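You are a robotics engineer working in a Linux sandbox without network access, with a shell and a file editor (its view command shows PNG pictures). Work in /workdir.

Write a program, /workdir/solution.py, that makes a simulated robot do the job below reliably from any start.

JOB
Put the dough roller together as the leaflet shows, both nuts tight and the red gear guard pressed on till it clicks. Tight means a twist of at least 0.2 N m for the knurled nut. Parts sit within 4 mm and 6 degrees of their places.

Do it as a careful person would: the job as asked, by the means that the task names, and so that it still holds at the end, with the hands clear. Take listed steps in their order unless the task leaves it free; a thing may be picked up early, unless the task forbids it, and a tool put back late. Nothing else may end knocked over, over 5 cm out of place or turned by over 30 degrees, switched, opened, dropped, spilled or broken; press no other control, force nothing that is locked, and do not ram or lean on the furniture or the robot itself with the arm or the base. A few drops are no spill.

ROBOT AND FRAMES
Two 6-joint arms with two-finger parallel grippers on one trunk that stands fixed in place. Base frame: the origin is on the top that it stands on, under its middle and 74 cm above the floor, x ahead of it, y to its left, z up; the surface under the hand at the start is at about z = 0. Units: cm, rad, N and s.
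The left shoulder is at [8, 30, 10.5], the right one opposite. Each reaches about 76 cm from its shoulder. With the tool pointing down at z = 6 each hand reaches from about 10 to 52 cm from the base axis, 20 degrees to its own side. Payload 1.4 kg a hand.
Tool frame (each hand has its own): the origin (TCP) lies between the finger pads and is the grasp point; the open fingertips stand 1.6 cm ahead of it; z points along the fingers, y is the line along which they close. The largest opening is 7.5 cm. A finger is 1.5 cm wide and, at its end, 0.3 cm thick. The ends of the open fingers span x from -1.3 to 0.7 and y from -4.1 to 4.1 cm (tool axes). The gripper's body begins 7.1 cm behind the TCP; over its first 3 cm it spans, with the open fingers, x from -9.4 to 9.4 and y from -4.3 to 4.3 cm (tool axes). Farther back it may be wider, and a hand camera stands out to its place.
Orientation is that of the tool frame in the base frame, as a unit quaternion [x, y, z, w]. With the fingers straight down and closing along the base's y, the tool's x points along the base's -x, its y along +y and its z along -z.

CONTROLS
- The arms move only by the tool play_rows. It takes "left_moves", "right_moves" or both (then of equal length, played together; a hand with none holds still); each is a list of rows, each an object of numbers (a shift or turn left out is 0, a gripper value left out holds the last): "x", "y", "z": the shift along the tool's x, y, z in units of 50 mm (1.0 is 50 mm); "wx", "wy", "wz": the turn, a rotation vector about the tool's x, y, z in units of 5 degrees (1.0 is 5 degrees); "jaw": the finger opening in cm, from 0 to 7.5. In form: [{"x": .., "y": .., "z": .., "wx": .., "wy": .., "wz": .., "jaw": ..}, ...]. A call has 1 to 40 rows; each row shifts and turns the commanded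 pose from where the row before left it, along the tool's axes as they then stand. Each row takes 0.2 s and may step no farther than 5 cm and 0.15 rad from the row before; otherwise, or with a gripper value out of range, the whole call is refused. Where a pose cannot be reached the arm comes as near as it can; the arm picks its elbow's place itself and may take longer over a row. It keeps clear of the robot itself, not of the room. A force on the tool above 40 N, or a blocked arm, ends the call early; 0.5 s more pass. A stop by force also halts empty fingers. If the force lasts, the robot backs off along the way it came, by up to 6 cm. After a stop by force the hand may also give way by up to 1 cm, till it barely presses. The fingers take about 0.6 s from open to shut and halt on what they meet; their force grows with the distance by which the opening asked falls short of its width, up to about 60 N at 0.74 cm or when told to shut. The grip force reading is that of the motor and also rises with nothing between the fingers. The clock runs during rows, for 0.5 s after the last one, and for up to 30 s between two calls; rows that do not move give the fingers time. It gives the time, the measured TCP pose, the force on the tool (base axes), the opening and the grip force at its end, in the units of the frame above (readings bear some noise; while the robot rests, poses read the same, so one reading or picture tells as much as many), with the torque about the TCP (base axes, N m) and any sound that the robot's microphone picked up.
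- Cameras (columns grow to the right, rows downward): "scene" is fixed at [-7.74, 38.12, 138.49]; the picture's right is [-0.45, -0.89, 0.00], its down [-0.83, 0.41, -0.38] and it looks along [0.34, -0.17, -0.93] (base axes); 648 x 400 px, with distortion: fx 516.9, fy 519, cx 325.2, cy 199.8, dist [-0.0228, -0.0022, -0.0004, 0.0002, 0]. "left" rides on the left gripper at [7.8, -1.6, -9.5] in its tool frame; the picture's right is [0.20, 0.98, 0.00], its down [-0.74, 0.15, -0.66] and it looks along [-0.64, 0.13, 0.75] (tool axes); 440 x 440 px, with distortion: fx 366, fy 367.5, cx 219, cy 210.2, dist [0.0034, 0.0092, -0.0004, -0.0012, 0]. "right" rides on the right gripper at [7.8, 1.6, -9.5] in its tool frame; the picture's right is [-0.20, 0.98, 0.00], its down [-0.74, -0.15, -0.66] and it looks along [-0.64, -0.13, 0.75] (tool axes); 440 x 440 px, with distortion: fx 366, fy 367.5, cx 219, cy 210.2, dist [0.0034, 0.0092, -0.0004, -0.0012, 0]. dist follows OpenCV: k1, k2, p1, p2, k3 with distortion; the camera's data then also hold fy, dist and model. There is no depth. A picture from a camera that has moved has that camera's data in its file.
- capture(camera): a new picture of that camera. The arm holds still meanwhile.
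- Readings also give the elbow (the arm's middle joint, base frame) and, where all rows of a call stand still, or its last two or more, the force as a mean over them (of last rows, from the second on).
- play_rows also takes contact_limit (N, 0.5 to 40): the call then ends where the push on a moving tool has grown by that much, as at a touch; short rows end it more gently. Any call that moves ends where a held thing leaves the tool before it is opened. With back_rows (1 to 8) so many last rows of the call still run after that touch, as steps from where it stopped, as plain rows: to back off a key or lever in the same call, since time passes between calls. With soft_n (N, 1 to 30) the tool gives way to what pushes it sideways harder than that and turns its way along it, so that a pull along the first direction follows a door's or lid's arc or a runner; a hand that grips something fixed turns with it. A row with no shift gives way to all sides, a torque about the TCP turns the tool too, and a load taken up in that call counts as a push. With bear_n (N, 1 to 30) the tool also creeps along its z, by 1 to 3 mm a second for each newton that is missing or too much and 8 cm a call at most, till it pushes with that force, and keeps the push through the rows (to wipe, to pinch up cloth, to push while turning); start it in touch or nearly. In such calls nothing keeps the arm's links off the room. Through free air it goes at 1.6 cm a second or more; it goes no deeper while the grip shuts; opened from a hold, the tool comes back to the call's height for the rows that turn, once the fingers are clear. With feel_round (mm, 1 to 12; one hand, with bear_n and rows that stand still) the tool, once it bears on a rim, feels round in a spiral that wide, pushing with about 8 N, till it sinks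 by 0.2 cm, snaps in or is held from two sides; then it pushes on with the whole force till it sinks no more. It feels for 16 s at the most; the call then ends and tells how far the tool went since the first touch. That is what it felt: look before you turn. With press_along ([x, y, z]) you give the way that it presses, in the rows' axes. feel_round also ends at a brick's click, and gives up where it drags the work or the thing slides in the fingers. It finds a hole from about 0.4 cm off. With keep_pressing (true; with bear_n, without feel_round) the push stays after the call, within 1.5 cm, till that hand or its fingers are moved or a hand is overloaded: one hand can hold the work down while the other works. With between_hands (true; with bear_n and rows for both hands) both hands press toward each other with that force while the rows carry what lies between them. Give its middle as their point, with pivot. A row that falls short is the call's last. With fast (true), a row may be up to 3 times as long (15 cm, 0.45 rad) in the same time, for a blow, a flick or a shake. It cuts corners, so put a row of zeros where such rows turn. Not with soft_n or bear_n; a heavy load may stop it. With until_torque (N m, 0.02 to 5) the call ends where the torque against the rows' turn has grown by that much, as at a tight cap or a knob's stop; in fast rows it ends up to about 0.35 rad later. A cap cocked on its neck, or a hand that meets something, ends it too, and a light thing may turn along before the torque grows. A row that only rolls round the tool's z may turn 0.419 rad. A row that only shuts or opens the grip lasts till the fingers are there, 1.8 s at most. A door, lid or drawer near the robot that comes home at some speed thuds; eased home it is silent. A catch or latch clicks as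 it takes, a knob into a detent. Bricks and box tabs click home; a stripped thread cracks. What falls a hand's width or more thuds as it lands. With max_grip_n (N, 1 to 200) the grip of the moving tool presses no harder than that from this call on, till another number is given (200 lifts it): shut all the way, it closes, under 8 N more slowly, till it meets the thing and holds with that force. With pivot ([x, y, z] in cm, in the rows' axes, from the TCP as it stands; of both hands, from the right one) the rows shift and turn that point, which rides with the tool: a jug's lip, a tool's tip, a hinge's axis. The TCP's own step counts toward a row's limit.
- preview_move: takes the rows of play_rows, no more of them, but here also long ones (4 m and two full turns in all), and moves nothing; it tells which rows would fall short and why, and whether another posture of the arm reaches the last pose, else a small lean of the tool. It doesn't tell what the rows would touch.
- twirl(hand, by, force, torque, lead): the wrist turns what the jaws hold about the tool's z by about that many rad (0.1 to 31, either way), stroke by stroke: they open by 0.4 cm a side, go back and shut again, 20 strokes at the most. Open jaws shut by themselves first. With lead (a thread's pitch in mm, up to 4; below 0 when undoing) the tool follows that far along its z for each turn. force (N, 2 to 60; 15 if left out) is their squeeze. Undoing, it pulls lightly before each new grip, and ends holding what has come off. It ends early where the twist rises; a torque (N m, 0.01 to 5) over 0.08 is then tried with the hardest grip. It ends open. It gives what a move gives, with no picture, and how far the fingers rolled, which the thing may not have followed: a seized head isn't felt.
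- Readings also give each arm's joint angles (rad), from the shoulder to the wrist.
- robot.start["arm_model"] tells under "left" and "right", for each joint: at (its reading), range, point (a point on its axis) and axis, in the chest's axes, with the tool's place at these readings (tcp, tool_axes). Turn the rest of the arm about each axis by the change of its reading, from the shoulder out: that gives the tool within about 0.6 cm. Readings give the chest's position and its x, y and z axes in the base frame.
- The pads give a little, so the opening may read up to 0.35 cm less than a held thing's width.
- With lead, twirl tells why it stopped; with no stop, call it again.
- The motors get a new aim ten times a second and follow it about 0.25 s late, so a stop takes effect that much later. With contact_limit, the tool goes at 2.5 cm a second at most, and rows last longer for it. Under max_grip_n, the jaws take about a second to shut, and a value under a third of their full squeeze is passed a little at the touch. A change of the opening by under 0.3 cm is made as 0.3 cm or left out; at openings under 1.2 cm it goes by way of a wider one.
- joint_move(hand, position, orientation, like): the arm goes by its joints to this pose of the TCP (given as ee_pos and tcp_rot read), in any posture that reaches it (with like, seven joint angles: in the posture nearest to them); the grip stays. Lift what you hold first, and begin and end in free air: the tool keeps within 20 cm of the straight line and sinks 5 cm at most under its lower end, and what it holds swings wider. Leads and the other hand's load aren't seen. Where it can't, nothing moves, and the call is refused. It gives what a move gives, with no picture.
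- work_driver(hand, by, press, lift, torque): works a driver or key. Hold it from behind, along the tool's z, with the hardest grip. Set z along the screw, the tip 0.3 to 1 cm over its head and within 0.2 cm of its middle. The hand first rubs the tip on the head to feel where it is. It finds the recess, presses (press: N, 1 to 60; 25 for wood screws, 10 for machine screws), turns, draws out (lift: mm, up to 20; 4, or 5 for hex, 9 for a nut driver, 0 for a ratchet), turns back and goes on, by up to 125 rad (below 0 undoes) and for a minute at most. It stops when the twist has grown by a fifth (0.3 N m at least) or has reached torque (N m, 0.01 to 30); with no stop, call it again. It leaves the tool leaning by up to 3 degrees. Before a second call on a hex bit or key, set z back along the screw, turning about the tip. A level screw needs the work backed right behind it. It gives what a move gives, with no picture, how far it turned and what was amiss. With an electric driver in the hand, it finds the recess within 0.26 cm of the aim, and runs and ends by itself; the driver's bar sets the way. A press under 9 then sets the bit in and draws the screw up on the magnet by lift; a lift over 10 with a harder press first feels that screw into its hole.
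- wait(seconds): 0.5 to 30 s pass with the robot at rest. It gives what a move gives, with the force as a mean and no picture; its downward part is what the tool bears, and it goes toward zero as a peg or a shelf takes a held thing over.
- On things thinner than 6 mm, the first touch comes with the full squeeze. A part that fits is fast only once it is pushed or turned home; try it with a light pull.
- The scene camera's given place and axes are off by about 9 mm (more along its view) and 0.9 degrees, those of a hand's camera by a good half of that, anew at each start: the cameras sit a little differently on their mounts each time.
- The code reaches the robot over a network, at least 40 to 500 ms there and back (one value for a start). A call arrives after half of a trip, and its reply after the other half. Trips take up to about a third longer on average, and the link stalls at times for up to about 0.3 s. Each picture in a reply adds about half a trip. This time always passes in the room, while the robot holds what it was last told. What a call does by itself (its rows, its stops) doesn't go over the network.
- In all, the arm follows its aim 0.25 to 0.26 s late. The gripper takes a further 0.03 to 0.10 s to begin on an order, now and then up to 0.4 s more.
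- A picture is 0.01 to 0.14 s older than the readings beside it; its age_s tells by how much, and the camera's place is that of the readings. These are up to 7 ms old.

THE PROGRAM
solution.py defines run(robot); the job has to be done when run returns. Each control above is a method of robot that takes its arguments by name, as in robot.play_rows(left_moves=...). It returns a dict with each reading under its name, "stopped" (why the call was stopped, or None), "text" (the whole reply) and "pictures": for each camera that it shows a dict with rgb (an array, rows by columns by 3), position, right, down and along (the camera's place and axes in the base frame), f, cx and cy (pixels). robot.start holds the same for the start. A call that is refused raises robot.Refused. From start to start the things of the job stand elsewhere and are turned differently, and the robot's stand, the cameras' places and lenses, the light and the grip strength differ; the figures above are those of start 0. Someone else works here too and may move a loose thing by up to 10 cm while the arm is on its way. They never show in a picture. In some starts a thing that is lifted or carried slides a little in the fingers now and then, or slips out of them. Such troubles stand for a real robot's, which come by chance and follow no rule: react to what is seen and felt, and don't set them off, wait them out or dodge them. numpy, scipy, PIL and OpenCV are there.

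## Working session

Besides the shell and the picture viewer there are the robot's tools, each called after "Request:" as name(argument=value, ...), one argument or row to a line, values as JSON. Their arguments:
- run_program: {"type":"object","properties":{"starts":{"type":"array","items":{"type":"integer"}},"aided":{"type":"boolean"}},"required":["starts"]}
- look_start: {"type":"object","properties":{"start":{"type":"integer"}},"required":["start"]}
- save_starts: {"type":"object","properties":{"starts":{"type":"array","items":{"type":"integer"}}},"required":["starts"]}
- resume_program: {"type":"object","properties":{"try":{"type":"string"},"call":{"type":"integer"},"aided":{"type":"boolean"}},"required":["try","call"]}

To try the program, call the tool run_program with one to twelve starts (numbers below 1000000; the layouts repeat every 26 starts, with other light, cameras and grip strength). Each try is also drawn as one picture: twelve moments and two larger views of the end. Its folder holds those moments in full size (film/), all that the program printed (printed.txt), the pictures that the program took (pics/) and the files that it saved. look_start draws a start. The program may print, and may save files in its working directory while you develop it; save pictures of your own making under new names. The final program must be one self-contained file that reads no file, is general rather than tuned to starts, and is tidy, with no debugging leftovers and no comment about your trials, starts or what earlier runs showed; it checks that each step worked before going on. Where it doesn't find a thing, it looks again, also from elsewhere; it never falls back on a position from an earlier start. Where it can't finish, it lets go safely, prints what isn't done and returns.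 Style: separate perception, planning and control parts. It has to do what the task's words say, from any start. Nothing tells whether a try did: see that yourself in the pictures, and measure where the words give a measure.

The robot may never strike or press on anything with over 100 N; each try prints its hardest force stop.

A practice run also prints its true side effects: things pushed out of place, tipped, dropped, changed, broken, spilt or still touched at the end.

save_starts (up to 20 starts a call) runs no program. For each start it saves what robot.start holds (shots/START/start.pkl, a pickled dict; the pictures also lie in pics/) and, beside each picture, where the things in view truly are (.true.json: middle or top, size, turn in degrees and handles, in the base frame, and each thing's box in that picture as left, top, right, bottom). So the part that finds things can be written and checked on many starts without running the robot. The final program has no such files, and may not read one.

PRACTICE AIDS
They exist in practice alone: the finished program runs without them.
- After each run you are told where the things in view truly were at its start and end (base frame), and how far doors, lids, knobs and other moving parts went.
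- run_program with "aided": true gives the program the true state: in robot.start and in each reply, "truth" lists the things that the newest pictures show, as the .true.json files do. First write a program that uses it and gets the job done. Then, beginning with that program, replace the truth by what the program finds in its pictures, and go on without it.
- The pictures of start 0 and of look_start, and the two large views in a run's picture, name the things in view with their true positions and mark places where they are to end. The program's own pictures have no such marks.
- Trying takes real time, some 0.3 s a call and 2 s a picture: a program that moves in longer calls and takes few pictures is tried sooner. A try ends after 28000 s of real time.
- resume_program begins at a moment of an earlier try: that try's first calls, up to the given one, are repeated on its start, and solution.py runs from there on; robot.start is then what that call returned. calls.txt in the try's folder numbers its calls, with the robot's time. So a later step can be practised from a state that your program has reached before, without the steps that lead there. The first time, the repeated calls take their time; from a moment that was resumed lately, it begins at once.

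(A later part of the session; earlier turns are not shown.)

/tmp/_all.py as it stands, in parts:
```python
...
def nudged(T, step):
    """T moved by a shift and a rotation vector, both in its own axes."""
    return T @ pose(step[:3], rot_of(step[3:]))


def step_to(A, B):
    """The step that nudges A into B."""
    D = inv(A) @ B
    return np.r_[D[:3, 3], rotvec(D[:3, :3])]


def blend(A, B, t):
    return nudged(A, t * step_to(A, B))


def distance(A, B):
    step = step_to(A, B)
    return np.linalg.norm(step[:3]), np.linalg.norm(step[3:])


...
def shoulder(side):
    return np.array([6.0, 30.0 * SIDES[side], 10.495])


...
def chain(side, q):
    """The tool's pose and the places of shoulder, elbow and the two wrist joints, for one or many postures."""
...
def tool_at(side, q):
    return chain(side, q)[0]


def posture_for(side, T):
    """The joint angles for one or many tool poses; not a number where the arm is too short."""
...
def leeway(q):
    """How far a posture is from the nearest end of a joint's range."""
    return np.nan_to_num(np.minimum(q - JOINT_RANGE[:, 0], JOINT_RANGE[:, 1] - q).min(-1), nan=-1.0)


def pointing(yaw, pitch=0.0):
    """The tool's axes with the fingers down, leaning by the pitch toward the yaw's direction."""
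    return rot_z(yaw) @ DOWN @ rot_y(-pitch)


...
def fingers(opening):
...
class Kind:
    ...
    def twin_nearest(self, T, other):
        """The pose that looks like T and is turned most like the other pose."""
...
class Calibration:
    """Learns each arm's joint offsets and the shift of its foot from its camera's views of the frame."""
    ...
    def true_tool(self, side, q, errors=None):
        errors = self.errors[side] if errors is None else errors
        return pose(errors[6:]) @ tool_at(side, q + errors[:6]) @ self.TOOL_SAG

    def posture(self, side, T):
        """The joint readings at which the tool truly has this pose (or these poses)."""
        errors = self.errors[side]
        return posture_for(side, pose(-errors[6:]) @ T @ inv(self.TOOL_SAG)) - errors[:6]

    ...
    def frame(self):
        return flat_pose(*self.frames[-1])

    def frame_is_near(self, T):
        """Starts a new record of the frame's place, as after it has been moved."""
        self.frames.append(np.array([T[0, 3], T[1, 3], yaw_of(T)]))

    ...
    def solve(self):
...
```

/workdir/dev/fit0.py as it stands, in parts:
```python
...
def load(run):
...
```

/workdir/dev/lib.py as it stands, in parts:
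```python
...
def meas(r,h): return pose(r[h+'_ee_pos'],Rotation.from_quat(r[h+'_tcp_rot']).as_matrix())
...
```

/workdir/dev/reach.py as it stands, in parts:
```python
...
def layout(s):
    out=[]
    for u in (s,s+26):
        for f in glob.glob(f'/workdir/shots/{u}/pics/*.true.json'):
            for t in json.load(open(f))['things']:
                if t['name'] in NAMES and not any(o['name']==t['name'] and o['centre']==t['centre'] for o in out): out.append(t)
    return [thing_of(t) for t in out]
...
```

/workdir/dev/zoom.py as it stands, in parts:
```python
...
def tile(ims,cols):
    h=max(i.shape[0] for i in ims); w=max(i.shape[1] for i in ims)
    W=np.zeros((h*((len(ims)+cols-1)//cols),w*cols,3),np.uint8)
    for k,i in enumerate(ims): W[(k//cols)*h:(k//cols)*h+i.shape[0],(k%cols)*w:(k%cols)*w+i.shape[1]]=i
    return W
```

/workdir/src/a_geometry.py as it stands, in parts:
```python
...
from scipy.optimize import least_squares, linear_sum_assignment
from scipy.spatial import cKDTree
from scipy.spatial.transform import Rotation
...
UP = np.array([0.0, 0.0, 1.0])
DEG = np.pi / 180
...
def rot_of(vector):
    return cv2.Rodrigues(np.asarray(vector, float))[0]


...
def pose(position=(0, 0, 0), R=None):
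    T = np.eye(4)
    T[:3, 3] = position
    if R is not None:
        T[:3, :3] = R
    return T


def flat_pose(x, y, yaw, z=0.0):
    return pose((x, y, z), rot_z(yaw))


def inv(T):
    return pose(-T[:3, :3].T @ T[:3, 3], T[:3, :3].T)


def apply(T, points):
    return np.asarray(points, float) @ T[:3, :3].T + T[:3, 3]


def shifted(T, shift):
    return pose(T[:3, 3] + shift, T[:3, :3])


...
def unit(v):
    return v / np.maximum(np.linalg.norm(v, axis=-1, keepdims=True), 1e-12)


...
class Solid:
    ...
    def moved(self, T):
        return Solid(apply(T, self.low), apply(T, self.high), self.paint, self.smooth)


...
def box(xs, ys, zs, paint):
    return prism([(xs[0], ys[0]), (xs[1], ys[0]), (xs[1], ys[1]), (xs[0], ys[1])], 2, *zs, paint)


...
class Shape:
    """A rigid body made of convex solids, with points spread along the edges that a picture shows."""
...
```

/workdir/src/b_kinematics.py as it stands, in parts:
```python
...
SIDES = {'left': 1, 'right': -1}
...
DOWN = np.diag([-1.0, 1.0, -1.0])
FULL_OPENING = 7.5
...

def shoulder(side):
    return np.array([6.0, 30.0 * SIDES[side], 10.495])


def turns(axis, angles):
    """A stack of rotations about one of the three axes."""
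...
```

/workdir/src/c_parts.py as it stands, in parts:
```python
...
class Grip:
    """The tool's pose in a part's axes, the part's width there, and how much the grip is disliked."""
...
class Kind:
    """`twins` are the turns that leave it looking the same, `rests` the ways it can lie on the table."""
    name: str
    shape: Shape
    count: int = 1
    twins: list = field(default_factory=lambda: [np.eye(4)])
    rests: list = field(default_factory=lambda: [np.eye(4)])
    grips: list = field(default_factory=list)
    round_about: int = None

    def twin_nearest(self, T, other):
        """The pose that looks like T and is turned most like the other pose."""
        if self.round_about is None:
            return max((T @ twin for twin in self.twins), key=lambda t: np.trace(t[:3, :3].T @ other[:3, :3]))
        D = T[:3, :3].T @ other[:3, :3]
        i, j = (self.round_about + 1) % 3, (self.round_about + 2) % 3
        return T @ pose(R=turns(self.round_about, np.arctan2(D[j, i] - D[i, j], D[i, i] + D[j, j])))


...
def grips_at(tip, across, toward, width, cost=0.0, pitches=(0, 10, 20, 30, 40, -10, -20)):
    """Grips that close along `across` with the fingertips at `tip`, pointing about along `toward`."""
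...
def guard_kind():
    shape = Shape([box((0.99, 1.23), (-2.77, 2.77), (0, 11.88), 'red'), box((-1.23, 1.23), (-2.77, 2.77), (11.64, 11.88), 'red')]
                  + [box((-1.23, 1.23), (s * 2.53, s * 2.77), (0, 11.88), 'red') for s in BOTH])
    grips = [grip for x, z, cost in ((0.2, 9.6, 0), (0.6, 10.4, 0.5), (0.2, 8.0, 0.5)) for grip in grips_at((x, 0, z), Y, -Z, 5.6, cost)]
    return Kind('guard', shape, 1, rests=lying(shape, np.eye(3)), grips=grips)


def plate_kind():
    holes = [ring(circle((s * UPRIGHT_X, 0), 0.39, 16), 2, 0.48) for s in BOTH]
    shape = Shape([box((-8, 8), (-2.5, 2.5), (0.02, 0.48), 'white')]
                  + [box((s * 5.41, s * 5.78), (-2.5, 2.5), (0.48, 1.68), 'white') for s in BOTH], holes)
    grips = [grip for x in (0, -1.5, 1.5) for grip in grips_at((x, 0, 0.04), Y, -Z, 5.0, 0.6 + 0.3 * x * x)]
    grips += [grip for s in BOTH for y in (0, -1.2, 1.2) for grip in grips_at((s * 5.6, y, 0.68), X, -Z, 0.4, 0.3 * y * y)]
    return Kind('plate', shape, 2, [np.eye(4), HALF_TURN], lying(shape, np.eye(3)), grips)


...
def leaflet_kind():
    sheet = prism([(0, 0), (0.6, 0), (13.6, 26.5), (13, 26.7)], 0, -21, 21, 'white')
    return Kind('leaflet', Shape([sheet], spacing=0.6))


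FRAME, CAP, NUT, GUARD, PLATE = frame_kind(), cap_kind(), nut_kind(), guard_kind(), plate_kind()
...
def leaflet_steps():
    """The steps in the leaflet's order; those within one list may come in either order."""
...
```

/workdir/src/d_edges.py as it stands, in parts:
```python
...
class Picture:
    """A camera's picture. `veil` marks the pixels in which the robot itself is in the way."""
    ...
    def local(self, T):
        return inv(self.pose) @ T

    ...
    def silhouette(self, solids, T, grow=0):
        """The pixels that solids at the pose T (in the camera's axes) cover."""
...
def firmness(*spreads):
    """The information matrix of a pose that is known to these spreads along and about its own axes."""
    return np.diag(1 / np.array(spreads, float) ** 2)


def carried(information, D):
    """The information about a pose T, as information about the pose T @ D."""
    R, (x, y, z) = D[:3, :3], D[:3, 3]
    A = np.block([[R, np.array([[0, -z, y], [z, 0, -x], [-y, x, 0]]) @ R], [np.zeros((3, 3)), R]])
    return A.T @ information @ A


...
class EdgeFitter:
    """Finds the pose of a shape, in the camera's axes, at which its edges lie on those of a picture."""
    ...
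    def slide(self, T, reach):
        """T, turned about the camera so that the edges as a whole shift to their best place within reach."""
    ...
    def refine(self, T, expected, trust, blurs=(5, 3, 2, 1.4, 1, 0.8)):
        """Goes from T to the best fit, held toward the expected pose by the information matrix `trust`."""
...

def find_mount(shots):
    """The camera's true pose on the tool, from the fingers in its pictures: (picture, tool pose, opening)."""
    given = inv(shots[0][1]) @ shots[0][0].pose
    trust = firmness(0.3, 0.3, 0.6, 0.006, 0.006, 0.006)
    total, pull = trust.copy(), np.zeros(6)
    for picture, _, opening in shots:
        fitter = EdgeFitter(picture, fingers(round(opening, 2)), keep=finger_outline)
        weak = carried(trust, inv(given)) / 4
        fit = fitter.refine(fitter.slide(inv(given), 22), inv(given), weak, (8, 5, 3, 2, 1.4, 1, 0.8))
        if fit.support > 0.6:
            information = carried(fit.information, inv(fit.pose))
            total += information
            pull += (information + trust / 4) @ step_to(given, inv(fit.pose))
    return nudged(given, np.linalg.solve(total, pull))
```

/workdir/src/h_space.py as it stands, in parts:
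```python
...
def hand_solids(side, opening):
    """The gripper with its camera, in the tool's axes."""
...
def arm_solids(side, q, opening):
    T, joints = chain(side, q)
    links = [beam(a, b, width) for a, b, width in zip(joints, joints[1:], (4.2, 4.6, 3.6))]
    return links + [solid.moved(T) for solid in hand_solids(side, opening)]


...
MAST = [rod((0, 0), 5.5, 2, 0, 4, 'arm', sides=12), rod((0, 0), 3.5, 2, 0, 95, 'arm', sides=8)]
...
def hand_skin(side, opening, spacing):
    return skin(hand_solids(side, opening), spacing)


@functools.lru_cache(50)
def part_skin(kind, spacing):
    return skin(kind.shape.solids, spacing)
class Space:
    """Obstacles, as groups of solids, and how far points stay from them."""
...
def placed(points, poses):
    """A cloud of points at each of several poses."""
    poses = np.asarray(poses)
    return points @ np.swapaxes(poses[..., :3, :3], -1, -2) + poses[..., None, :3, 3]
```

```bash
cd /workdir; cat dev/c1.py; python - <<'E'
import pickle
L=pickle.load(open('runs/011_start28/log.pkl','rb'))
for n,a,r in L[:12]:
    print(n,[k for k in r if not k.startswith('right')],list((r.get('pictures') or {}).keys()))
r=L[3][2]; print(r['left_ee_pos'],r['left_tcp_rot'],r['left_opening'],r['text'][:1500])
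p=L[0][2]['pictures']['left']; print({k:v for k,v in p.items() if k!='rgb'})
E
```

```text
from lib import *
def frame(p,like=None):
    g=type('P',(),p)
    S=[box((g.x0,g.x1),(-g.y1,g.y1),(g.z0,g.zb),'blue'),box((g.rx0,g.rx1),(-g.ry,g.ry),(g.zb,g.rz),'red')]
    for s in (-1,1):
        xs=(s*g.xu-g.t,s*g.xu+g.t); S+=[box(xs,(-g.w,g.w),(g.zb,g.zs),'blue')]
        for u in (-1,1):
            S+=[box(xs,(u*g.s,u*g.w),(g.zs,g.zt),'blue'),prism([(u*g.w,g.f0),(u*g.w,g.fz),(u*g.fy,g.fz),(u*g.fy,g.f1)],0,*xs,'blue'),rod((s*g.xu,u*g.fpy),g.qr,2,g.fz,g.fpz,'steel',sides=12)]
        S+=[rod((s*g.xu,-g.sy),g.sr,2,g.zt,g.sz,'steel',sides=12),rod((s*g.xu,g.sy),g.pr,2,g.zt,g.pz,'steel',sides=12)]
    return Shape(S,[ring([(g.lx0,g.ly0),(g.lx1,g.ly0),(g.lx1,g.ly1),(g.lx0,g.ly1)],2,g.zb)],0.25,like)
PF=dict(x0=-9.89,x1=12.39,y1=8.39,z0=.16,zb=1.38,rx0=9.0,rx1=11.04,ry=2.15,rz=2.8,xu=7.1,t=0.776,w=3.565,s=1.338,zs=4.48,zt=11.185,f0=4.07,fz=7.385,fy=8.775,f1=6.7,sy=2.5,sr=.26,sz=13.81,pr=.26,pz=12.2,fpy=6.61,qr=.26,fpz=8.6,lx0=-5.04,lx1=5.04,ly0=-8.03,ly1=-6.0)
RUNS=['011_start%d'%s for s in (28,33,35,38,42,49,50,57)]
def prep(run):
    P=loadlog(run); M={}
    for h in SIDES:
        ps=[p for p in P if p.hand==h]; M[h]=find_mount([(p,meas(p.read,h),p.read[h+'_opening']) for p in ps[:4]])
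        for p in ps:
            p.veil=p.silhouette(fingers(7.5).solids,inv(M[h]),4); p.veil[385:]=1; p.mount=M[h]; p.pose=meas(p.read,h)@M[h]
    return P,M
if __name__=='__main__':
    sh=frame(PF); out=[]
    for run in RUNS:
        t0=time.time(); P,M=prep(run); t=[t for t in P[0].truth if t['name']=='roller frame'][0]; F=flat_pose(*t['centre'][:2],t['yaw']*DEG)@pose((-1.25,0,0)); S=[]
        for p in P:
            if p.hand=='scene': continue
            f=EdgeFitter(p,sh); T0=p.local(F)
            if len(f.in_view(T0))<500: continue
            fit=f.refine(f.slide(T0,50),T0,firmness(2,2,2,.1,.1,.1),(8,6,4,3,2,1.4,1,.8)); S.append(round(fit.support,2))
            if fit.support>.45: out.append(dict(run=run,k=p.k,h=p.hand,fit=fit,F=F,tool=meas(p.read,p.hand),q=qread(p.read,p.hand),qprev=qread(p.prev,p.hand),mount=p.mount))
        print(run,np.array(S),round(time.time()-t0))
    pickle.dump([{**o,'fit':vars(o['fit'])} for o in out],open('/tmp/cal.pkl','wb'))
start ['stopped', 'text', 'time', 'left_ee_pos', 'left_tcp_rot', 'left_contact_force', 'left_wrist_torque', 'left_opening', 'left_grasp_force', 'left_joint angles', 'left_elbow', 'chest position', 'chest axes', 'truth', 'pictures', 'arm_model'] ['scene', 'right', 'left']
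play_rows ['stopped', 'text', 'time', 'left_ee_pos', 'left_tcp_rot', 'left_contact_force', 'left_wrist_torque', 'left_opening', 'left_grasp_force', 'left_joint angles', 'left_elbow', "left joints allow a turn about the tool's z of", 'chest position', 'chest axes', 'truth', 'pictures'] []
play_rows ['stopped', 'text', 'time', 'left_ee_pos', 'left_tcp_rot', 'left_contact_force', 'left_wrist_torque', 'left_opening', 'left_grasp_force', 'left_joint angles', 'left_elbow', 'chest position', 'chest axes', 'truth', 'pictures'] []
play_rows ['stopped', 'text', 'time', 'left_ee_pos', 'left_tcp_rot', 'left_contact_force', 'left_wrist_torque', 'left_opening', 'left_grasp_force', 'left_joint angles', 'left_elbow', "left joints allow a turn about the tool's z of", 'chest position', 'chest axes', 'truth', 'pictures'] []
play_rows ['stopped', 'text', 'time', 'left_ee_pos', 'left_tcp_rot', 'left_contact_force', 'left_wrist_torque', 'left_opening', 'left_grasp_force', 'left_joint angles', 'left_elbow', 'chest position', 'chest axes', 'truth', 'pictures'] []
capture ['stopped', 'text', 'taken', 'truth', 'pictures'] ['scene']
play_rows ['stopped', 'text', 'time', 'left_ee_pos', 'left_tcp_rot', 'left_contact_force', 'left_wrist_torque', 'left_opening', 'left_grasp_force', 'left_joint angles', 'left_elbow', "left joints allow a turn about the tool's z of", 'chest position', 'chest axes', 'truth', 'pictures'] []
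play_rows ['stopped', 'text', 'time', 'left_ee_pos', 'left_tcp_rot', 'left_contact_force', 'left_wrist_torque', 'left_opening', 'left_grasp_force', 'left_joint angles', 'left_elbow', 'chest position', 'chest axes', 'truth', 'pictures'] []
capture ['stopped', 'text', 'taken', 'truth', 'pictures'] ['scene']
play_rows ['stopped', 'text', 'time', 'left_ee_pos', 'left_tcp_rot', 'left_contact_force', 'left_wrist_torque', 'left_opening', 'left_grasp_force', 'left_joint angles', 'left_elbow', "left joints allow a turn about the tool's z of", 'chest position', 'chest axes', 'truth', 'pictures'] []
play_rows ['stopped', 'text', 'time', 'left_ee_pos', 'left_tcp_rot', 'left_contact_force', 'left_wrist_torque', 'left_opening', 'left_grasp_force', 'left_joint angles', 'left_elbow', 'chest position', 'chest axes', 'truth', 'pictures'] []
capture ['stopped', 'text', 'taken', 'truth', 'pictures'] ['scene']
[24.2, 42.61, 23.95] [-0.29, 0.932, 0.066, 0.209] 7.5 time: 5.2
left_ee_pos: [24.2, 42.61, 23.95]
left_tcp_rot: [-0.29, 0.932, 0.066, 0.209]
left_contact_force: [3.5, 0.9, 2.9]
left_wrist_torque: [0.02, 0.02, 0.07]
left_opening: 7.5
left_grasp_force: 0.1
left_joint angles: [-0.604, -0.319, 0.0, 1.635, 1.386, 1.573, 0.0]
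left_elbow: [0.79, 26.41, 35.59]
right_ee_pos: [38.05, -29.63, 23.84]
right_tcp_rot: [-0.005, 0.971, 0.002, 0.239]
right_contact_force: [0.7, 0.2, 0.9]
right_wrist_torque: [0.0, 0.04, -0.02]
right_opening: 7.5
right_grasp_force: 0.1
right_joint angles: [0.01, -0.009, 0.0, 1.4, 1.269, 1.569, 0.002]
right_elbow: [7.79, -30.0, 36.89]
left joints allow a turn about the tool's z of: [2.269, -2.269]
chest position: [0.01, -0.01, 10.49]
chest axes: [[1.0, 0.0, 0.0], [0.0, 1.0, 0.0], [0.0, 0.0, 1.0]]
{'position': array([32.17, 28.  , 20.75]), 'right': array([-0.2048,  0.9788, -0.0035]), 'down': array([0.75  , 0.1592, 0.642 ]), 'along': array([ 0.629 ,  0.1288, -0.7667]), 'f': 366.0, 'cx': 219.0, 'cy': 210.2, 'fy': 367.5, 'dist': array([ 0.0034,  0.0092, -0.0004, -0.0012,  0.    ]), 'model': 'radial', 'age_s': 0.041}
```

```bash
cd /workdir; cat > src/f_world.py <<'E'


@dataclass(eq=False)
class Hold:
    """A thing between the fingers, and its pose in the tool's axes."""
    thing: Thing
    pose: np.ndarray
    width: float


class World:
    """What is known about the robot and the things around it."""

    def __init__(self):
        self.calibration = Calibration()
        self.things, self.frame, self.seated = [], None, {}
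        self.postures, self.openings, self.holds = {}, {}, dict.fromkeys(SIDES)

    def tool(self, side):
        return self.calibration.true_tool(side, self.postures[side])

    def loose(self, kind):
        return [thing for thing in self.things if thing.kind is kind and thing not in self.seated.values()]

    def refresh(self):
        """Lets the frame follow the calibration, the seated parts the frame and the held ones their hands."""
        if self.calibration.frames:
            self.frame.pose = self.calibration.frame
        for step, thing in self.seated.items():
            thing.pose = self.frame.pose @ step.seat
        for side, hold in self.holds.items():
            if hold:
                hold.thing.pose = self.tool(side) @ hold.pose


class Setback(Exception):
    """Something did not work out; the job takes stock and tries again."""
E
python - <<'E'
s=open('/workdir/src/h_space.py').read()
s+='''

SPHERE = unit(np.array([v for v in itertools.product((-1, 0, 1), repeat=3) if np.abs(v).sum() in (1, 3)], float))


class Surroundings:
    """How far one arm, with what it holds, stays from the table, the things and the rest of the robot."""

    def __init__(self, world, side, without=()):
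        self.world, self.side, self.hold = world, side, world.holds[side]
        other = next(name for name in SIDES if name != side)
        things = [thing for thing in world.things if thing not in without and not (self.hold and thing is self.hold.thing)]
        self.space = Space([[solid.moved(thing.pose) for solid in thing.kind.bulk] for thing in things]
                           + [arm_solids(other, world.postures[other], FULL_OPENING), MAST, *map(foot_solids, SIDES)])

    def gaps(self, postures, opening, spacing=0.9, loaded=True, floor=0.0):
        points = hand_skin(self.side, round(opening, 1), spacing)
        if self.hold and loaded:
            points = np.vstack([points, apply(self.hold.pose, part_skin(self.hold.thing.kind, spacing))])
        hand = placed(points, self.world.calibration.true_tool(self.side, postures))
        joints = chain(self.side, postures)[1]
        shares = np.array([0.7, 1, 1.2, 1.4, 1.6, 1.8, 2, 2.5, 3])
        link = np.minimum(shares.astype(int), 2)
        axis = joints[:, link] + (shares - link)[:, None] * (joints[:, link + 1] - joints[:, link])
        arm = (axis[:, :, None] + 4.0 * SPHERE).reshape(len(postures), -1, 3)
        upper, offset = unit(joints[:, 1:2] - joints[:, :1]), hand[:, ::4] - joints[:, :1]
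        offset -= np.clip((offset * upper).sum(-1, keepdims=True), 0, UPPER_ARM) * upper
        return np.min([self.space.gaps(hand), self.space.gaps(arm), hand[..., 2].min(-1) - floor,
                       np.linalg.norm(offset, axis=-1).min(-1) - 5.0], 0)


def eased(world, side, T, about=None, leeway_wanted=0.04):
    """The posture for the tool pose T, leant outward about a point by as little as lets the arm reach it."""
    about = T[:3, 3] if about is None else about
    axis = unit(np.cross(about - shoulder(side), UP))
    poses = np.array([pose(about, rot_of(axis * a * DEG)) @ shifted(T, -about) for a in range(0, 62, 2)])
    postures = world.calibration.posture(side, poses)
    within = np.flatnonzero(leeway(postures) > leeway_wanted)
    return postures[within[0]] if len(within) else None


LEVERS = np.array([45.0, 45.0, 35.0, 24.0, 18.0, 11.0])


def travel_between(a, b):
    """About how far the hand's parts move between two postures."""
    return np.linalg.norm((a - b) * LEVERS, axis=-1)


def find_path(world, side, goal, opening):
    """Postures that lead to the goal along straight lines in joint space, well clear of everything."""
    around, start, random = Surroundings(world, side), world.postures[side], np.random.default_rng(0)
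    ends = np.array([start, goal])
    end_gaps, end_tools = around.gaps(ends, opening), world.calibration.true_tool(side, ends)
    raised = [eased(world, side, shifted(T, UP * height)) for T in end_tools for height in (2, 4, 7, 11, 16)]
    anchors = np.array([start, goal] + [q for q in raised if q is not None])

    def clear(postures, margin, growth):
        gone = travel_between(postures[:, None], ends).clip(0.5) - 0.5
        return around.gaps(postures, opening) >= np.minimum(margin, (end_gaps - 0.15 + growth * gone).min(1))

    for count, margin, growth in ((40, 2.2, 0.2), (120, 1.5, 0.08), (250, 0.8, 0.02)):
        a, b = anchors[random.integers(len(anchors), size=(2, count))]
        nodes = a + random.random((count, 1)) * (b - a) + random.normal(size=(count, 6)) * [0.2, 0.25, 0.25, 0.25, 0.15, 0.25]
        nodes = np.vstack([anchors[2:], nodes.clip(JOINT_RANGE[:, 0] + 0.05, JOINT_RANGE[:, 1] - 0.05)])
        nodes = np.vstack([ends, nodes[clear(nodes, margin, growth) & (tool_at(side, nodes)[:, 2, 2] < -0.2)]])
        lengths, checked = travel_between(nodes[:, None], nodes) + 2.0, set()
        while len(checked) < 2 * count:
            before = dijkstra(lengths, indices=1, return_predecessors=True)[1]
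            route = [0]
            while route[-1] > 1 or len(route) == 1:
                route.append(before[route[-1]])
            if route[-1] < 0:
                break
            for i, j in zip(route, route[1:]):
                if frozenset((i, j)) not in checked:
                    checked.add(frozenset((i, j)))
                    if not clear(np.linspace(nodes[i], nodes[j], int(lengths[i, j] / 1.6) + 3), margin, growth).all():
                        lengths[i, j] = lengths[j, i] = np.inf
                        break
            else:
                return nodes[route[1:]]
    raise Setback('no free path for the %s arm' % side)
'''
open('/workdir/src/h_space.py','w').write(s)
s=open('/workdir/src/a_geometry.py').read()
s=s.replace("from scipy.spatial import cKDTree","from scipy.sparse.csgraph import dijkstra\nfrom scipy.spatial import cKDTree")
open('/workdir/src/a_geometry.py','w').write(s)
s=open('/workdir/src/c_parts.py').read()
s=s.replace('''    round_about: int = None

''','''    round_about: int = None
    behind: list = field(default_factory=list)

    @property
    def bulk(self):
        """The solids to keep clear of."""
        return self.shape.solids + self.behind

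''')
s=s.replace('''"""`twins` are the turns that leave it looking the same, `rests` the ways it can lie on the table."""''','''"""`twins` are the turns that leave it looking the same, `rests` the ways it can lie on the table,
    and `behind` is what stands unseen behind it."""''')
s=s.replace("return Kind('leaflet', Shape([sheet], spacing=0.6))","return Kind('leaflet', Shape([sheet], spacing=0.6), behind=[box((-150, 150), (18, 40), (0, 150), 'wall')])")
s=s.replace("""grips = [grip for x, z, cost in ((0.2, 9.6, 0), (0.6, 10.4, 0.5), (0.2, 8.0, 0.5)) for grip in grips_at((x, 0, z), Y, -Z, 5.6, cost)]""",
"""grips = [grip for x, z, cost in ((0.2, 9.6, 0), (0.6, 10.4, 0.5), (0.2, 8.0, 0.5))
             for grip in grips_at((x, 0, z), Y, -Z, 5.6, cost, range(-70, 50, 10))]""")
s=s.replace("for y in (0, -1.2, 1.2) for grip in grips_at((s * 5.6, y, 0.68), X, -Z, 0.4, 0.3 * y * y)]","for y in (0, -1.0, 1.0, -2.0, 2.0) for grip in grips_at((s * 5.6, y, 0.68), X, -Z, 0.4, 0.3 * y * y)]")
open('/workdir/src/c_parts.py','w').write(s)
E
cat > src/i_grips.py <<'E'


# ======================================================================================
# Planning: grips, and stops on the table where no single grip will do
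# ======================================================================================

APPROACH = 3.2
TIGHT_GAP, EASY_GAP = 0.8, 1.8


def backed_off(T, distance=APPROACH):
    """The tool drawn back upward, along the faces of the fingers."""
    return shifted(T, distance * unit(UP - T[2, 1] * T[:3, 1]))


def opened(width, gap):
    return min(FULL_OPENING, width + gap)


@dataclass(eq=False)
class Hop:
    """One carry of a part: its pose before and after, in the grip's sense, and whether that is its seat."""
    side: str
    grip: Grip
    start: np.ndarray
    goal: np.ndarray
    final: bool


class GripPlanner:
    """Finds the cheapest chain of grips that brings a thing to a step's seat."""

    HOP_COST = 2.5

    def __init__(self, world, thing, step, shunned=()):
        self.world, self.thing, self.step, self.kind = world, thing, step, thing.kind
        self.holder = next((side for side, hold in world.holds.items() if hold and hold.thing is thing), None)
        self.grips = [(side, grip) for side in SIDES for grip in self.kind.grips]
        if self.holder:
            hold = world.holds[self.holder]
            self.grips.append((self.holder, Grip(inv(hold.pose), hold.width, 0.0)))
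        self.dislike = np.array([grip.cost + 1.5 * shunned.count((side, grip)) for side, grip in self.grips])
        self.around = {side: Surroundings(world, side, [thing]) for side in SIDES}
        self.twins = np.array(self.kind.twins)
        self.places = [thing.pose, world.frame.pose @ step.seat]
        self.costs = np.array([self.reach_costs(np.array(self.places[:1]), [APPROACH * UP])[0],
                               self.reach_costs(np.array(self.places[1:]), self.seat_way())[0]])
        self.checked = set()

    def seat_way(self):
        return [self.world.frame.pose[:3, :3] @ shift for shift in self.step.way]

    def reach_costs(self, places, way):
        """For each place, grip and twin, how awkward it is for the arm; infinite where it cannot be done."""
        grips = np.array([grip.pose for _, grip in self.grips])
        tools = places[:, None, None] @ (self.twins[None] @ grips[:, None])
        costs = np.full(tools.shape[:3], np.inf)
        for side in SIDES:
            mine = np.array([name == side for name, _ in self.grips])
            T = tools[:, mine]
            room = np.min([leeway(self.world.calibration.posture(side, pose(shift) @ T)) for shift in [0 * UP] + way], 0)
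            lowest = (T[..., 2, :3] @ hand_outline(side).T).min(-1) + T[..., 2, 3]
            out = np.linalg.norm(T[..., :2, 3] - shoulder(side)[:2], axis=-1)
            cost = 4 * np.maximum(0, 0.2 - room) + 2 * T[..., 2, 1] ** 2 + (np.maximum(0, np.abs(out - 30) - 10) / 20) ** 2
            costs[:, mine] = np.where((room > 0.045) & (lowest > 0.3), cost, np.inf)
        return costs

    def is_clear(self, place, index, twin):
        """Whether the hand has room to take or leave the part at a place."""
        side, grip = self.grips[index]
        part = self.places[place] @ self.twins[twin]
        T = part @ grip.pose
        tools = [T, backed_off(T, APPROACH / 2), backed_off(T)]
        if place == 1:
            tools = [T] + [shifted(T, share * shift) for shift in self.seat_way() for share in (0.5, 1)]
        postures = self.world.calibration.posture(side, np.array(tools))
        if leeway(postures).min() < 0.02:
            return False
        gaps = self.around[side].gaps(postures, opened(grip.width, TIGHT_GAP), 0.35, loaded=False, floor=-0.2)
        return gaps.min() > (0.08 if place == 1 else 0.15)

    def add_stops(self, count):
        """Adds free places on the table at which the part can be put down and gripped anew."""
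        random, shape = np.random.default_rng(len(self.places)), self.kind.shape
        stops = np.array([flat_pose(*spot, random.uniform(-np.pi, np.pi)) @ self.kind.rests[random.integers(len(self.kind.rests))]
                          for spot in self.world.table[random.integers(len(self.world.table), size=6 * count)]])
        stops = stops[self.around['left'].space.gaps(placed(part_skin(self.kind, 1.5), stops)) >= 2.5][:count]
        way = np.linalg.norm(stops[:, :2, 3] - self.places[1][:2, 3], axis=1) / 100
        self.places += list(stops)
        self.costs = np.vstack([self.costs, self.reach_costs(stops, [APPROACH * UP]) + way[:, None, None]])

    def cheapest(self):
        """The cheapest chain, as its cost and its (grip, from place, to place) hops, whether clear or not."""
        costs = self.costs.min(2)
        onward = [costs[1] + self.dislike]
        for _ in range(3):
            from_stop = (costs[2:] + onward[-1]).min(1) + self.HOP_COST
            onward.append(np.minimum(onward[-1], (costs[2:] + from_stop[:, None]).min(0, initial=np.inf) + self.dislike))
        total = costs[0] + onward[-1]
        if self.holder:
            total = np.r_[np.full(len(total) - 1, np.inf), onward[-1][-1]]
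        index, place, hops = total.argmin(), 0, []
        for level in (3, 2, 1, 0):
            if level == 0 or onward[level][index] >= onward[0][index]:
                return total.min(), hops + [(index, place, 1)]
            then = costs[2:] + onward[level - 1]
            stop = 2 + (costs[2:, index] + then.min(1)).argmin()
            hops.append((index, place, stop))
            index, place = then[stop - 2].argmin(), stop

    def cheapest_clear(self):
        while True:
            total, hops = self.cheapest()
            if not np.isfinite(total):
                return total, hops
            uses = [(place, index, self.costs[place, index].argmin()) for index, *places in hops for place in places]
            for use in uses[1 if self.holder else 0:]:
                if use not in self.checked and not self.is_clear(*use):
                    self.costs[use] = np.inf
                    break
                self.checked.add(use)
            else:
                return total, hops

    def plan(self):
        """The cost of the whole chain, and its first hop."""
        total, hops = self.cheapest_clear()
        for count, good_enough in ((150, self.HOP_COST + 0.5), (400, np.inf)):
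            if total >= good_enough:
                self.add_stops(count)
                total, hops = self.cheapest_clear()
        if not np.isfinite(total):
            return total, None
        index, *places = hops[0]
        start, goal = (self.places[place] @ self.twins[self.costs[place, index].argmin()] for place in places)
        return total, Hop(*self.grips[index], start, goal, places[1] == 1)
E
python - <<'E'
s=open('/workdir/src/h_space.py').read()
s=s.replace('''@functools.lru_cache(50)
def part_skin''','''@functools.lru_cache(2)
def hand_outline(side):
    """The outermost corners of the hand behind its fingers."""
    corners = np.vstack([solid.corners for solid in hand_solids(side, 4.0)])
    corners = corners[corners[:, 2] < -2]
    return corners[ConvexHull(corners).vertices]


@functools.lru_cache(50)
def part_skin''')
open('/workdir/src/h_space.py','w').write(s)
s=open('/workdir/src/a_geometry.py').read()
s=s.replace("from scipy.spatial import cKDTree","from scipy.spatial import ConvexHull, cKDTree")
open('/workdir/src/a_geometry.py','w').write(s)
E
cat > dev/plan.py <<'E'
from reach import *
def park(side,a=55): 
    a=a*DEG*SIDES[side]; return posture_for(side,pose(shoulder(side)*[1,1,0]+[22*np.cos(a),22*np.sin(a),24],pointing(a,25*DEG)))
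def world_of(s):
    w=World(); w.things=layout(s); w.frame=w.loose(FRAME)[0]; w.postures={h:park(h) for h in SIDES}; w.openings={h:7.5 for h in SIDES}
    w.table=np.array([(x,y) for x in range(14,56,2) for y in range(-56,57,2)],float); return w
if __name__=='__main__':
  for s in map(int,sys.argv[1:]):
    w=world_of(s); t0=time.time(); line=f'{s:2d} '; tp=0
    for group in leaflet_steps():
        for st in group:
            th=w.loose(st.kind)
            if not th: line+=' none'; continue
            th=th[0]; line+=' |'
            for n in range(4):
                c,hop=GripPlanner(w,th,st).plan()
                if hop is None: line+=' FAIL '+st.kind.name; break
                line+=f' {hop.side[0].upper()}{c:.1f}'; h=hop.side; t1=time.time()
                try:
                    for o in SIDES:
                        if o!=h: w.postures[o]=park(o)
                    q=w.calibration.posture(h,backed_off(hop.start@hop.grip.pose)); p=find_path(w,h,q,opened(hop.grip.width,.8)); w.postures[h]=q; w.holds[h]=Hold(th,inv(hop.grip.pose),hop.grip.width)
                    T=shifted(hop.goal@hop.grip.pose,w.frame.pose[:3,:3]@st.way[0] if hop.final else UP*APPROACH)
                    q=w.calibration.posture(h,T); p2=find_path(w,h,q,hop.grip.width); w.postures[h]=q; line+=f'({len(p)},{len(p2)})'
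                except Setback: line+=' NOPATH'+('2' if w.holds[h] else '1'); w.postures[h]=park(h)
                tp+=time.time()-t1; w.holds[h]=None; th.pose=hop.goal
                if hop.final: break
            w.seated[st]=th; w.refresh()
    print(line,f' {time.time()-t0:.0f}s paths {tp:.0f}s',flush=True)
E
cd dev; time python plan.py 0 4 5
```

```text
 0  | L0.3(1,3) | R3.2(1,2) R4.9(2,3) | L2.4(1,2) | L0.5(1,2) | R3.3(1,2) R3.4(2,1) R4.5(1,2) R3.4(1,2) | L0.4(1,3) | L1.1(2,3) | L0.4(3,2) | L0.2(3,2) | L0.2(2,2) | L4.0(2,1) L0.5(2,2) | R2.9(1,3) | L0.7(1,2)  35s paths 18s
 4  | L0.5(2,3) | L0.1(3,2) | L3.7(3,2) L0.4(3,3) | L0.7(2,4) | L0.3(3,3) | L3.4(2,2) L0.1(3,3) | L0.7(2,2) | L1.7(2,2) | L3.2(2,1) none | L1.3(3,2) | L0.2(1,2) | L3.2(2,2)  20s paths 18s
 5  | L3.7(1,2) | L2.5(2,2) | L1.1(3,2) | R12.0(1,1) FAIL tall bearing | R5.7(2,1) R6.9(2,1) FAIL tall bearing | L0.8(1,3) | L5.6(2,2) L2.8(2,2) | L1.7(2,2) | L4.7(2,2) | L2.7(2,2) | FAIL guard | FAIL plate | R3.8(1,3) L0.7(2,2)  24s paths 8s
real	1m19.316s
user	1m18.684s
sys	0m0.536s
```

```bash
cd /workdir; python - <<'E'
s=open('/workdir/src/h_space.py').read()
s=s.replace('''    def __init__(self, world, side, without=()):
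        self.world, self.side, self.hold = world, side, world.holds[side]
        other = next(name for name in SIDES if name != side)
''','''    def __init__(self, world, side, without=(), alone=False):
        self.world, self.side, self.hold = world, side, world.holds[side]
''')
s=s.replace('''        self.space = Space([[solid.moved(thing.pose) for solid in thing.kind.bulk] for thing in things]
                           + [arm_solids(other, world.postures[other], FULL_OPENING), MAST, *map(foot_solids, SIDES)])
''','''        arms = [] if alone else [arm_solids(other_side(side), world.postures[other_side(side)], FULL_OPENING)]
        self.space = Space([[solid.moved(thing.pose) for solid in thing.kind.bulk] for thing in things]
                           + arms + [MAST, *map(foot_solids, SIDES)])
''')
s+='''

def parking(world, side, outward):
    """A folded posture, turned by about the given angle toward the arm's own side, that is clear of everything."""
    angles = outward * SIDES[side] + np.array([0, -10, 10, -20, 20, -35, -50, -70, -90]) * DEG * SIDES[side]
    postures = posture_for(side, np.array([pose(shoulder(side) + [22 * np.cos(a), 22 * np.sin(a), 13.5], pointing(a, 25 * DEG))
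                                           for a in angles]))
    return postures[Surroundings(world, side, alone=True).gaps(postures, FULL_OPENING).argmax()]


def viewpoints(world, side, mount, target, ranges, count, opening=FULL_OPENING):
    """Postures, clear of everything, from which the hand's camera has a point well in view; the nearest first."""
    random, tries = np.random.default_rng(len(world.calibration.views)), 600
    bearing = np.arctan2(*(target - shoulder(side))[1::-1])
    R = (turns(2, bearing + random.uniform(-0.6, 0.6, tries)) @ DOWN @ turns(1, -random.uniform(-0.15, 0.9, tries))
         @ turns(2, random.uniform(-1.9, 1.9, tries)))
    tools = np.tile(np.eye(4), (tries, 1, 1))
    seen = apply(mount, random.uniform(*ranges, (tries, 1)) * unit(np.array([0, -0.22, 1])))
    tools[:, :3, :3], tools[:, :3, 3] = R, target - np.einsum('nij,nj->ni', R, seen)
    postures = world.calibration.posture(side, tools)
    postures = postures[(leeway(postures) > 0.06) & ((R @ mount[:3, 2])[:, 2] < -0.55)]
    postures = postures[np.argsort(travel_between(postures, world.postures[side]))][:count * 30]
    if len(postures):
        postures = postures[Surroundings(world, side).gaps(postures, opening) >= Space.FAR - 0.1]
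    return postures
'''
open('/workdir/src/h_space.py','w').write(s)
s=open('/workdir/src/b_kinematics.py').read()
s=s.replace('''def shoulder(side):''','''def other_side(side):
    return 'left' if side == 'right' else 'right'


def shoulder(side):''')
open('/workdir/src/b_kinematics.py','w').write(s)
s=open('/workdir/src/i_grips.py').read()
s=s.replace("Surroundings(world, side, [thing]) for","Surroundings(world, side, [thing], alone=True) for")
open('/workdir/src/i_grips.py','w').write(s)
E
cat > src/j_arms.py <<'E'


# ======================================================================================
# Control
# ======================================================================================

def row_for(step):
    return dict(zip(('x', 'y', 'z', 'wx', 'wy', 'wz'), map(float, np.r_[step[:3] / 5, step[3:] / (5 * DEG)])))


def paced(count):
    """Shares of a way of `count` full steps, with shorter steps at both ends."""
    rows = int(np.ceil(count)) + 3
    steps = np.minimum(np.minimum(np.arange(1, rows + 1), np.arange(rows, 0, -1)), 3.0)
    return np.cumsum(steps) / steps.sum()


class Arms:
    """Moves the arms. Every move starts from the measured pose, so an error left by one is made good by the next."""

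    def __init__(self, robot, world):
        self.robot, self.world, self.read = robot, world, {}
        self.take(robot.start)

    def take(self, reply):
        self.reply = reply
        for side in SIDES:
            self.world.openings[side] = reply[side + '_opening']
            self.note(side, pose(reply[side + '_ee_pos'], Rotation.from_quat(reply[side + '_tcp_rot']).as_matrix()))
        return reply

    def note(self, side, read):
        self.read[side], self.world.postures[side] = read, posture_for(side, read)
        self.world.refresh()

    def call(self, control, **arguments):
        try:
            return self.take(getattr(self.robot, control)(**arguments))
        except self.robot.Refused as refusal:
            raise Setback('%s was refused: %s' % (control, refusal))

    def play(self, side, poses, jaw=None, **options):
        """Takes the tool through poses, given as they are to read. Returns why it stopped early, if it did."""
        rows = [row_for(step_to(a, b)) for a, b in zip([self.read[side]] + poses, poses)]
        if jaw is not None:
            rows[0]['jaw'] = float(jaw)
        for k in range(0, len(rows), 40):
            stopped = self.call('play_rows', **{side + '_moves': rows[k:k + 40]}, **options)['stopped']
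            if stopped:
                return stopped
        return None

    def follow(self, side, postures, jaw=None):
        """Goes along straight lines in joint space."""
        poses = []
        for a, b in zip([self.world.postures[side], *postures], postures):
            tools = tool_at(side, np.linspace(a, b, 9))
            shift, turn = 8 * np.max([distance(*pair) for pair in zip(tools, tools[1:])], 0)
            poses += list(tool_at(side, a + paced(max(shift / 3.5, turn / 0.13))[:, None] * (b - a)))
        return self.play(side, poses, jaw)

    def reading_for(self, side, T):
        posture = self.world.calibration.posture(side, T)
        if leeway(posture) < 0:
            raise Setback('the %s arm does not reach' % side)
        return tool_at(side, posture)

    def glide(self, side, T, pace=1.5, jaw=None, **options):
        """Goes to a true pose in a straight line, by `pace` cm a row at most."""
        start, goal = self.read[side], self.reading_for(side, T)
        shift, turn = distance(start, goal)
        count = int(max(shift / pace, turn / 0.07)) + 1
        return self.play(side, [blend(start, goal, (k + 1) / count) for k in range(count)], jaw, **options)

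    def set_jaw(self, side, opening, **options):
        self.call('play_rows', **{side + '_moves': [{'jaw': float(opening)}, {}]}, **options)
        return self.world.openings[side]
E
cat > src/g_sight.py <<'E'


# ======================================================================================
# Perception: measuring things with the hands' cameras
# ======================================================================================

class Sight:
    """Takes pictures and brings the world up to date with them."""

    def __init__(self, robot, world, arms):
        self.robot, self.world, self.arms = robot, world, arms
        self.given, self.mounts, self.finger_shots = {}, {}, {side: [] for side in SIDES}
        for side in SIDES:
            picture = Picture(robot.start['pictures'][side])
            self.given[side] = inv(arms.read[side]) @ picture.pose
            self.learn_mount(side, picture)

    def learn_mount(self, side, picture):
        self.finger_shots[side].append(finger_fit(picture, self.given[side], self.world.openings[side]))
        self.mounts[side] = find_mount(self.given[side], self.finger_shots[side])

    def look(self, side):
        picture = Picture(self.robot.capture(camera=side)['pictures'][side])
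        self.arms.note(side, picture.pose @ inv(self.given[side]))
        if not self.world.holds[side] and len(self.finger_shots[side]) < 8 and self.world.openings[side] > 3:
            self.learn_mount(side, picture)
        picture.side = side
        picture.pose = self.world.tool(side) @ self.mounts[side]
        picture.veil = picture.silhouette(fingers(round(self.world.openings[side], 1)).solids, inv(self.mounts[side]), 3)
        picture.veil[385:] = 1
        return picture

    def fitter(self, picture, thing):
        """An edge fitter for a thing, which leaves out what other things hide of it."""
        eye, reach = picture.pose[:3, 3], thing.kind.shape.radius
        way, screens = thing.middle - eye, []
        for other in self.world.things:
            along = np.clip((other.middle - eye) @ way / (way @ way), 0, 1)
            if other is not thing and other.exact and np.linalg.norm(eye + along * way - other.middle) < reach + other.kind.shape.radius:
                screens.append((other.kind.shape, picture.local(other.pose)))
        return EdgeFitter(picture, thing.kind.shape, screens)

    def frame_in(self, picture):
        """Measures the frame and learns from it where the hand is. Returns its pose as this picture has it, or None."""
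        world, side = self.world, picture.side
        fitter, T = self.fitter(picture, world.frame), picture.local(world.frame.pose)
        for loose in (False, True)[world.calibration.count(side) < 3:]:
            if loose:
                fit = fitter.refine(fitter.slide(T, 70), T, firmness(2, 2, 2, 0.1, 0.1, 0.1), (8, 6, 4, 3, 2, 1.4, 1, 0.8))
            else:
                fit = fitter.refine(T, T, firmness(0.4, 0.4, 0.4, 0.02, 0.02, 0.02))
            if fit.support > 0.42 and fit.count > 150:
                break
        else:
            return None
        if not world.calibration.frames:
            world.calibration.frame_is_near(picture.pose @ fit.pose)
        world.calibration.add(side, world.postures[side], self.mounts[side] @ fit.pose, fit.information)
        world.frame.exact = True
        world.refresh()
        picture.pose = world.tool(side) @ self.mounts[side]
        return picture.pose @ fit.pose

    def held_in(self, picture):
        """Measures how the held part sits between the fingers. Returns how well its edges were found."""
        hold, mount = self.world.holds[picture.side], self.mounts[picture.side]
        fitter, T = EdgeFitter(picture, hold.thing.kind.shape), inv(mount) @ hold.pose
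        trust = carried(firmness(0.4, 0.05, 0.3, 0.01, 0.1, 0.01), hold.pose)
        fit = max((fitter.refine(start, T, trust, blurs) for start, blurs in
                   ((T, (3, 2, 1.4, 1, 0.8)), (fitter.slide(T, 30), (6, 4, 3, 2, 1.4, 1, 0.8)))), key=lambda fit: fit.support)
        if fit.support > 0.35:
            hold.pose = hold.thing.kind.twin_nearest(mount @ fit.pose, hold.pose)
            self.world.refresh()
        return fit.support

    def thing_in(self, picture, thing, reach=0):
        """Measures a loose thing near where it is thought to be. Returns how well its edges were found."""
        fitter, T = self.fitter(picture, thing), picture.local(thing.pose)
        trust = carried(firmness(1.5, 1.5, 0.2, 0.02, 0.02, 0.2), pose(R=thing.pose[:3, :3]))
        fit = fitter.refine(fitter.slide(T, reach) if reach else T, T, trust, (6, 4, 3, 2, 1.4, 1, 0.8))
        if fit.support > 0.4:
            thing.pose, thing.exact = thing.kind.twin_nearest(picture.pose @ fit.pose, thing.pose), True
        return fit.support
E
python - <<'E'
s=open('/workdir/src/d_edges.py').read()
i=s.index('def find_mount')
s=s[:i]+'''MOUNT_TRUST = firmness(0.3, 0.3, 0.6, 0.006, 0.006, 0.006)


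def finger_fit(picture, given, opening):
    """The tool's pose in the axes of its own camera, from the fingers in a picture."""
    fitter = EdgeFitter(picture, fingers(round(opening, 2)), keep=finger_outline)
    weak = carried(MOUNT_TRUST, inv(given)) / 4
    return fitter.refine(fitter.slide(inv(given), 22), inv(given), weak, (8, 5, 3, 2, 1.4, 1, 0.8))


def find_mount(given, fits):
    """The camera's true pose on the tool, from its given pose and several finger fits."""
    total, pull = MOUNT_TRUST.copy(), np.zeros(6)
    for fit in fits:
        if fit.support > 0.6:
            information = carried(fit.information, inv(fit.pose))
            total += information
            pull += (information + MOUNT_TRUST / 4) @ step_to(given, inv(fit.pose))
    return nudged(given, np.linalg.solve(total, pull))
'''
open('/workdir/src/d_edges.py','w').write(s)
s=open('/workdir/dev/c1.py').read()
s=s.replace("M[h]=find_mount([(p,meas(p.read,h),p.read[h+'_opening']) for p in ps[:4]])","g=inv(meas(ps[0].read,h))@ps[0].pose; M[h]=find_mount(g,[finger_fit(p,g,p.read[h+'_opening']) for p in ps[:4]])")
open('/workdir/dev/c1.py','w').write(s)
E
cd dev; time python plan.py 0 6 11 19 23 2>&1 | tail
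```

```text
 0  | L0.3(1,3) | R3.2(1,2) L0.3(2,3) | L0.4(3,2) | L0.5(1,2) | R3.3(1,2) L0.3(1,3) | L0.4(2,3) | L1.1(2,3) | L0.4(3,2) | L0.2(3,2) | L0.2(2,2) | L4.0(2,1) L0.5(2,2) | R2.9(1,3) | L0.7(1,2)  21s paths 17s
 6  | L8.7(1,1) L0.3(2,3) | L0.2(2,3) | L3.7(3,3) L0.4(3,3) | R3.3(1,2) L0.4(2,3) | L0.5(2,2) | L0.7(3,2) | R5.0(1,2) | R3.5(2,2) L0.6(2,3) | FAIL nut | L0.3(2,2) | L0.5(3,2) | R1.6(1,2) | L0.0(2,3)  20s paths 15s
11  | R8.1(1,2) L0.1(2,2) | L0.6(2,2) | L0.6(2,4) | L0.3(3,2) | L4.7(3,2) L0.7(2,3) | L1.1(2,3) | L0.5(3,2) | L0.8(2,2) | L0.2(3,3) | L0.5(2,2) | FAIL guard | L0.0(2,3) | L1.3(2,2)  23s paths 21s
19  | R3.5(1,2) L0.3(3,3) | L0.3(2,3) | L3.8(2,3) | L0.6(2,3) | L3.3(2,2) L0.4(2,2) | L5.7(2,2) | L0.5(2,2) | L1.0(2,2) | R6.3(1,1) L1.0(2,2) | FAIL nut | FAIL guard | L1.1(4,3) | L0.6(2,2)  31s paths 28s
23  | R1.6(1,2) | R1.2(3,4) | R1.2(2,2) | R1.5(2,3) none | R2.1(2,3) | R1.1(2,2) | R1.1(2,2) | R3.3(2,2) | R2.5(2,2) | FAIL guard | FAIL plate | R0.6(2,3)  12s paths 9s
real	1m47.785s
user	1m47.127s
sys	0m0.611s
```

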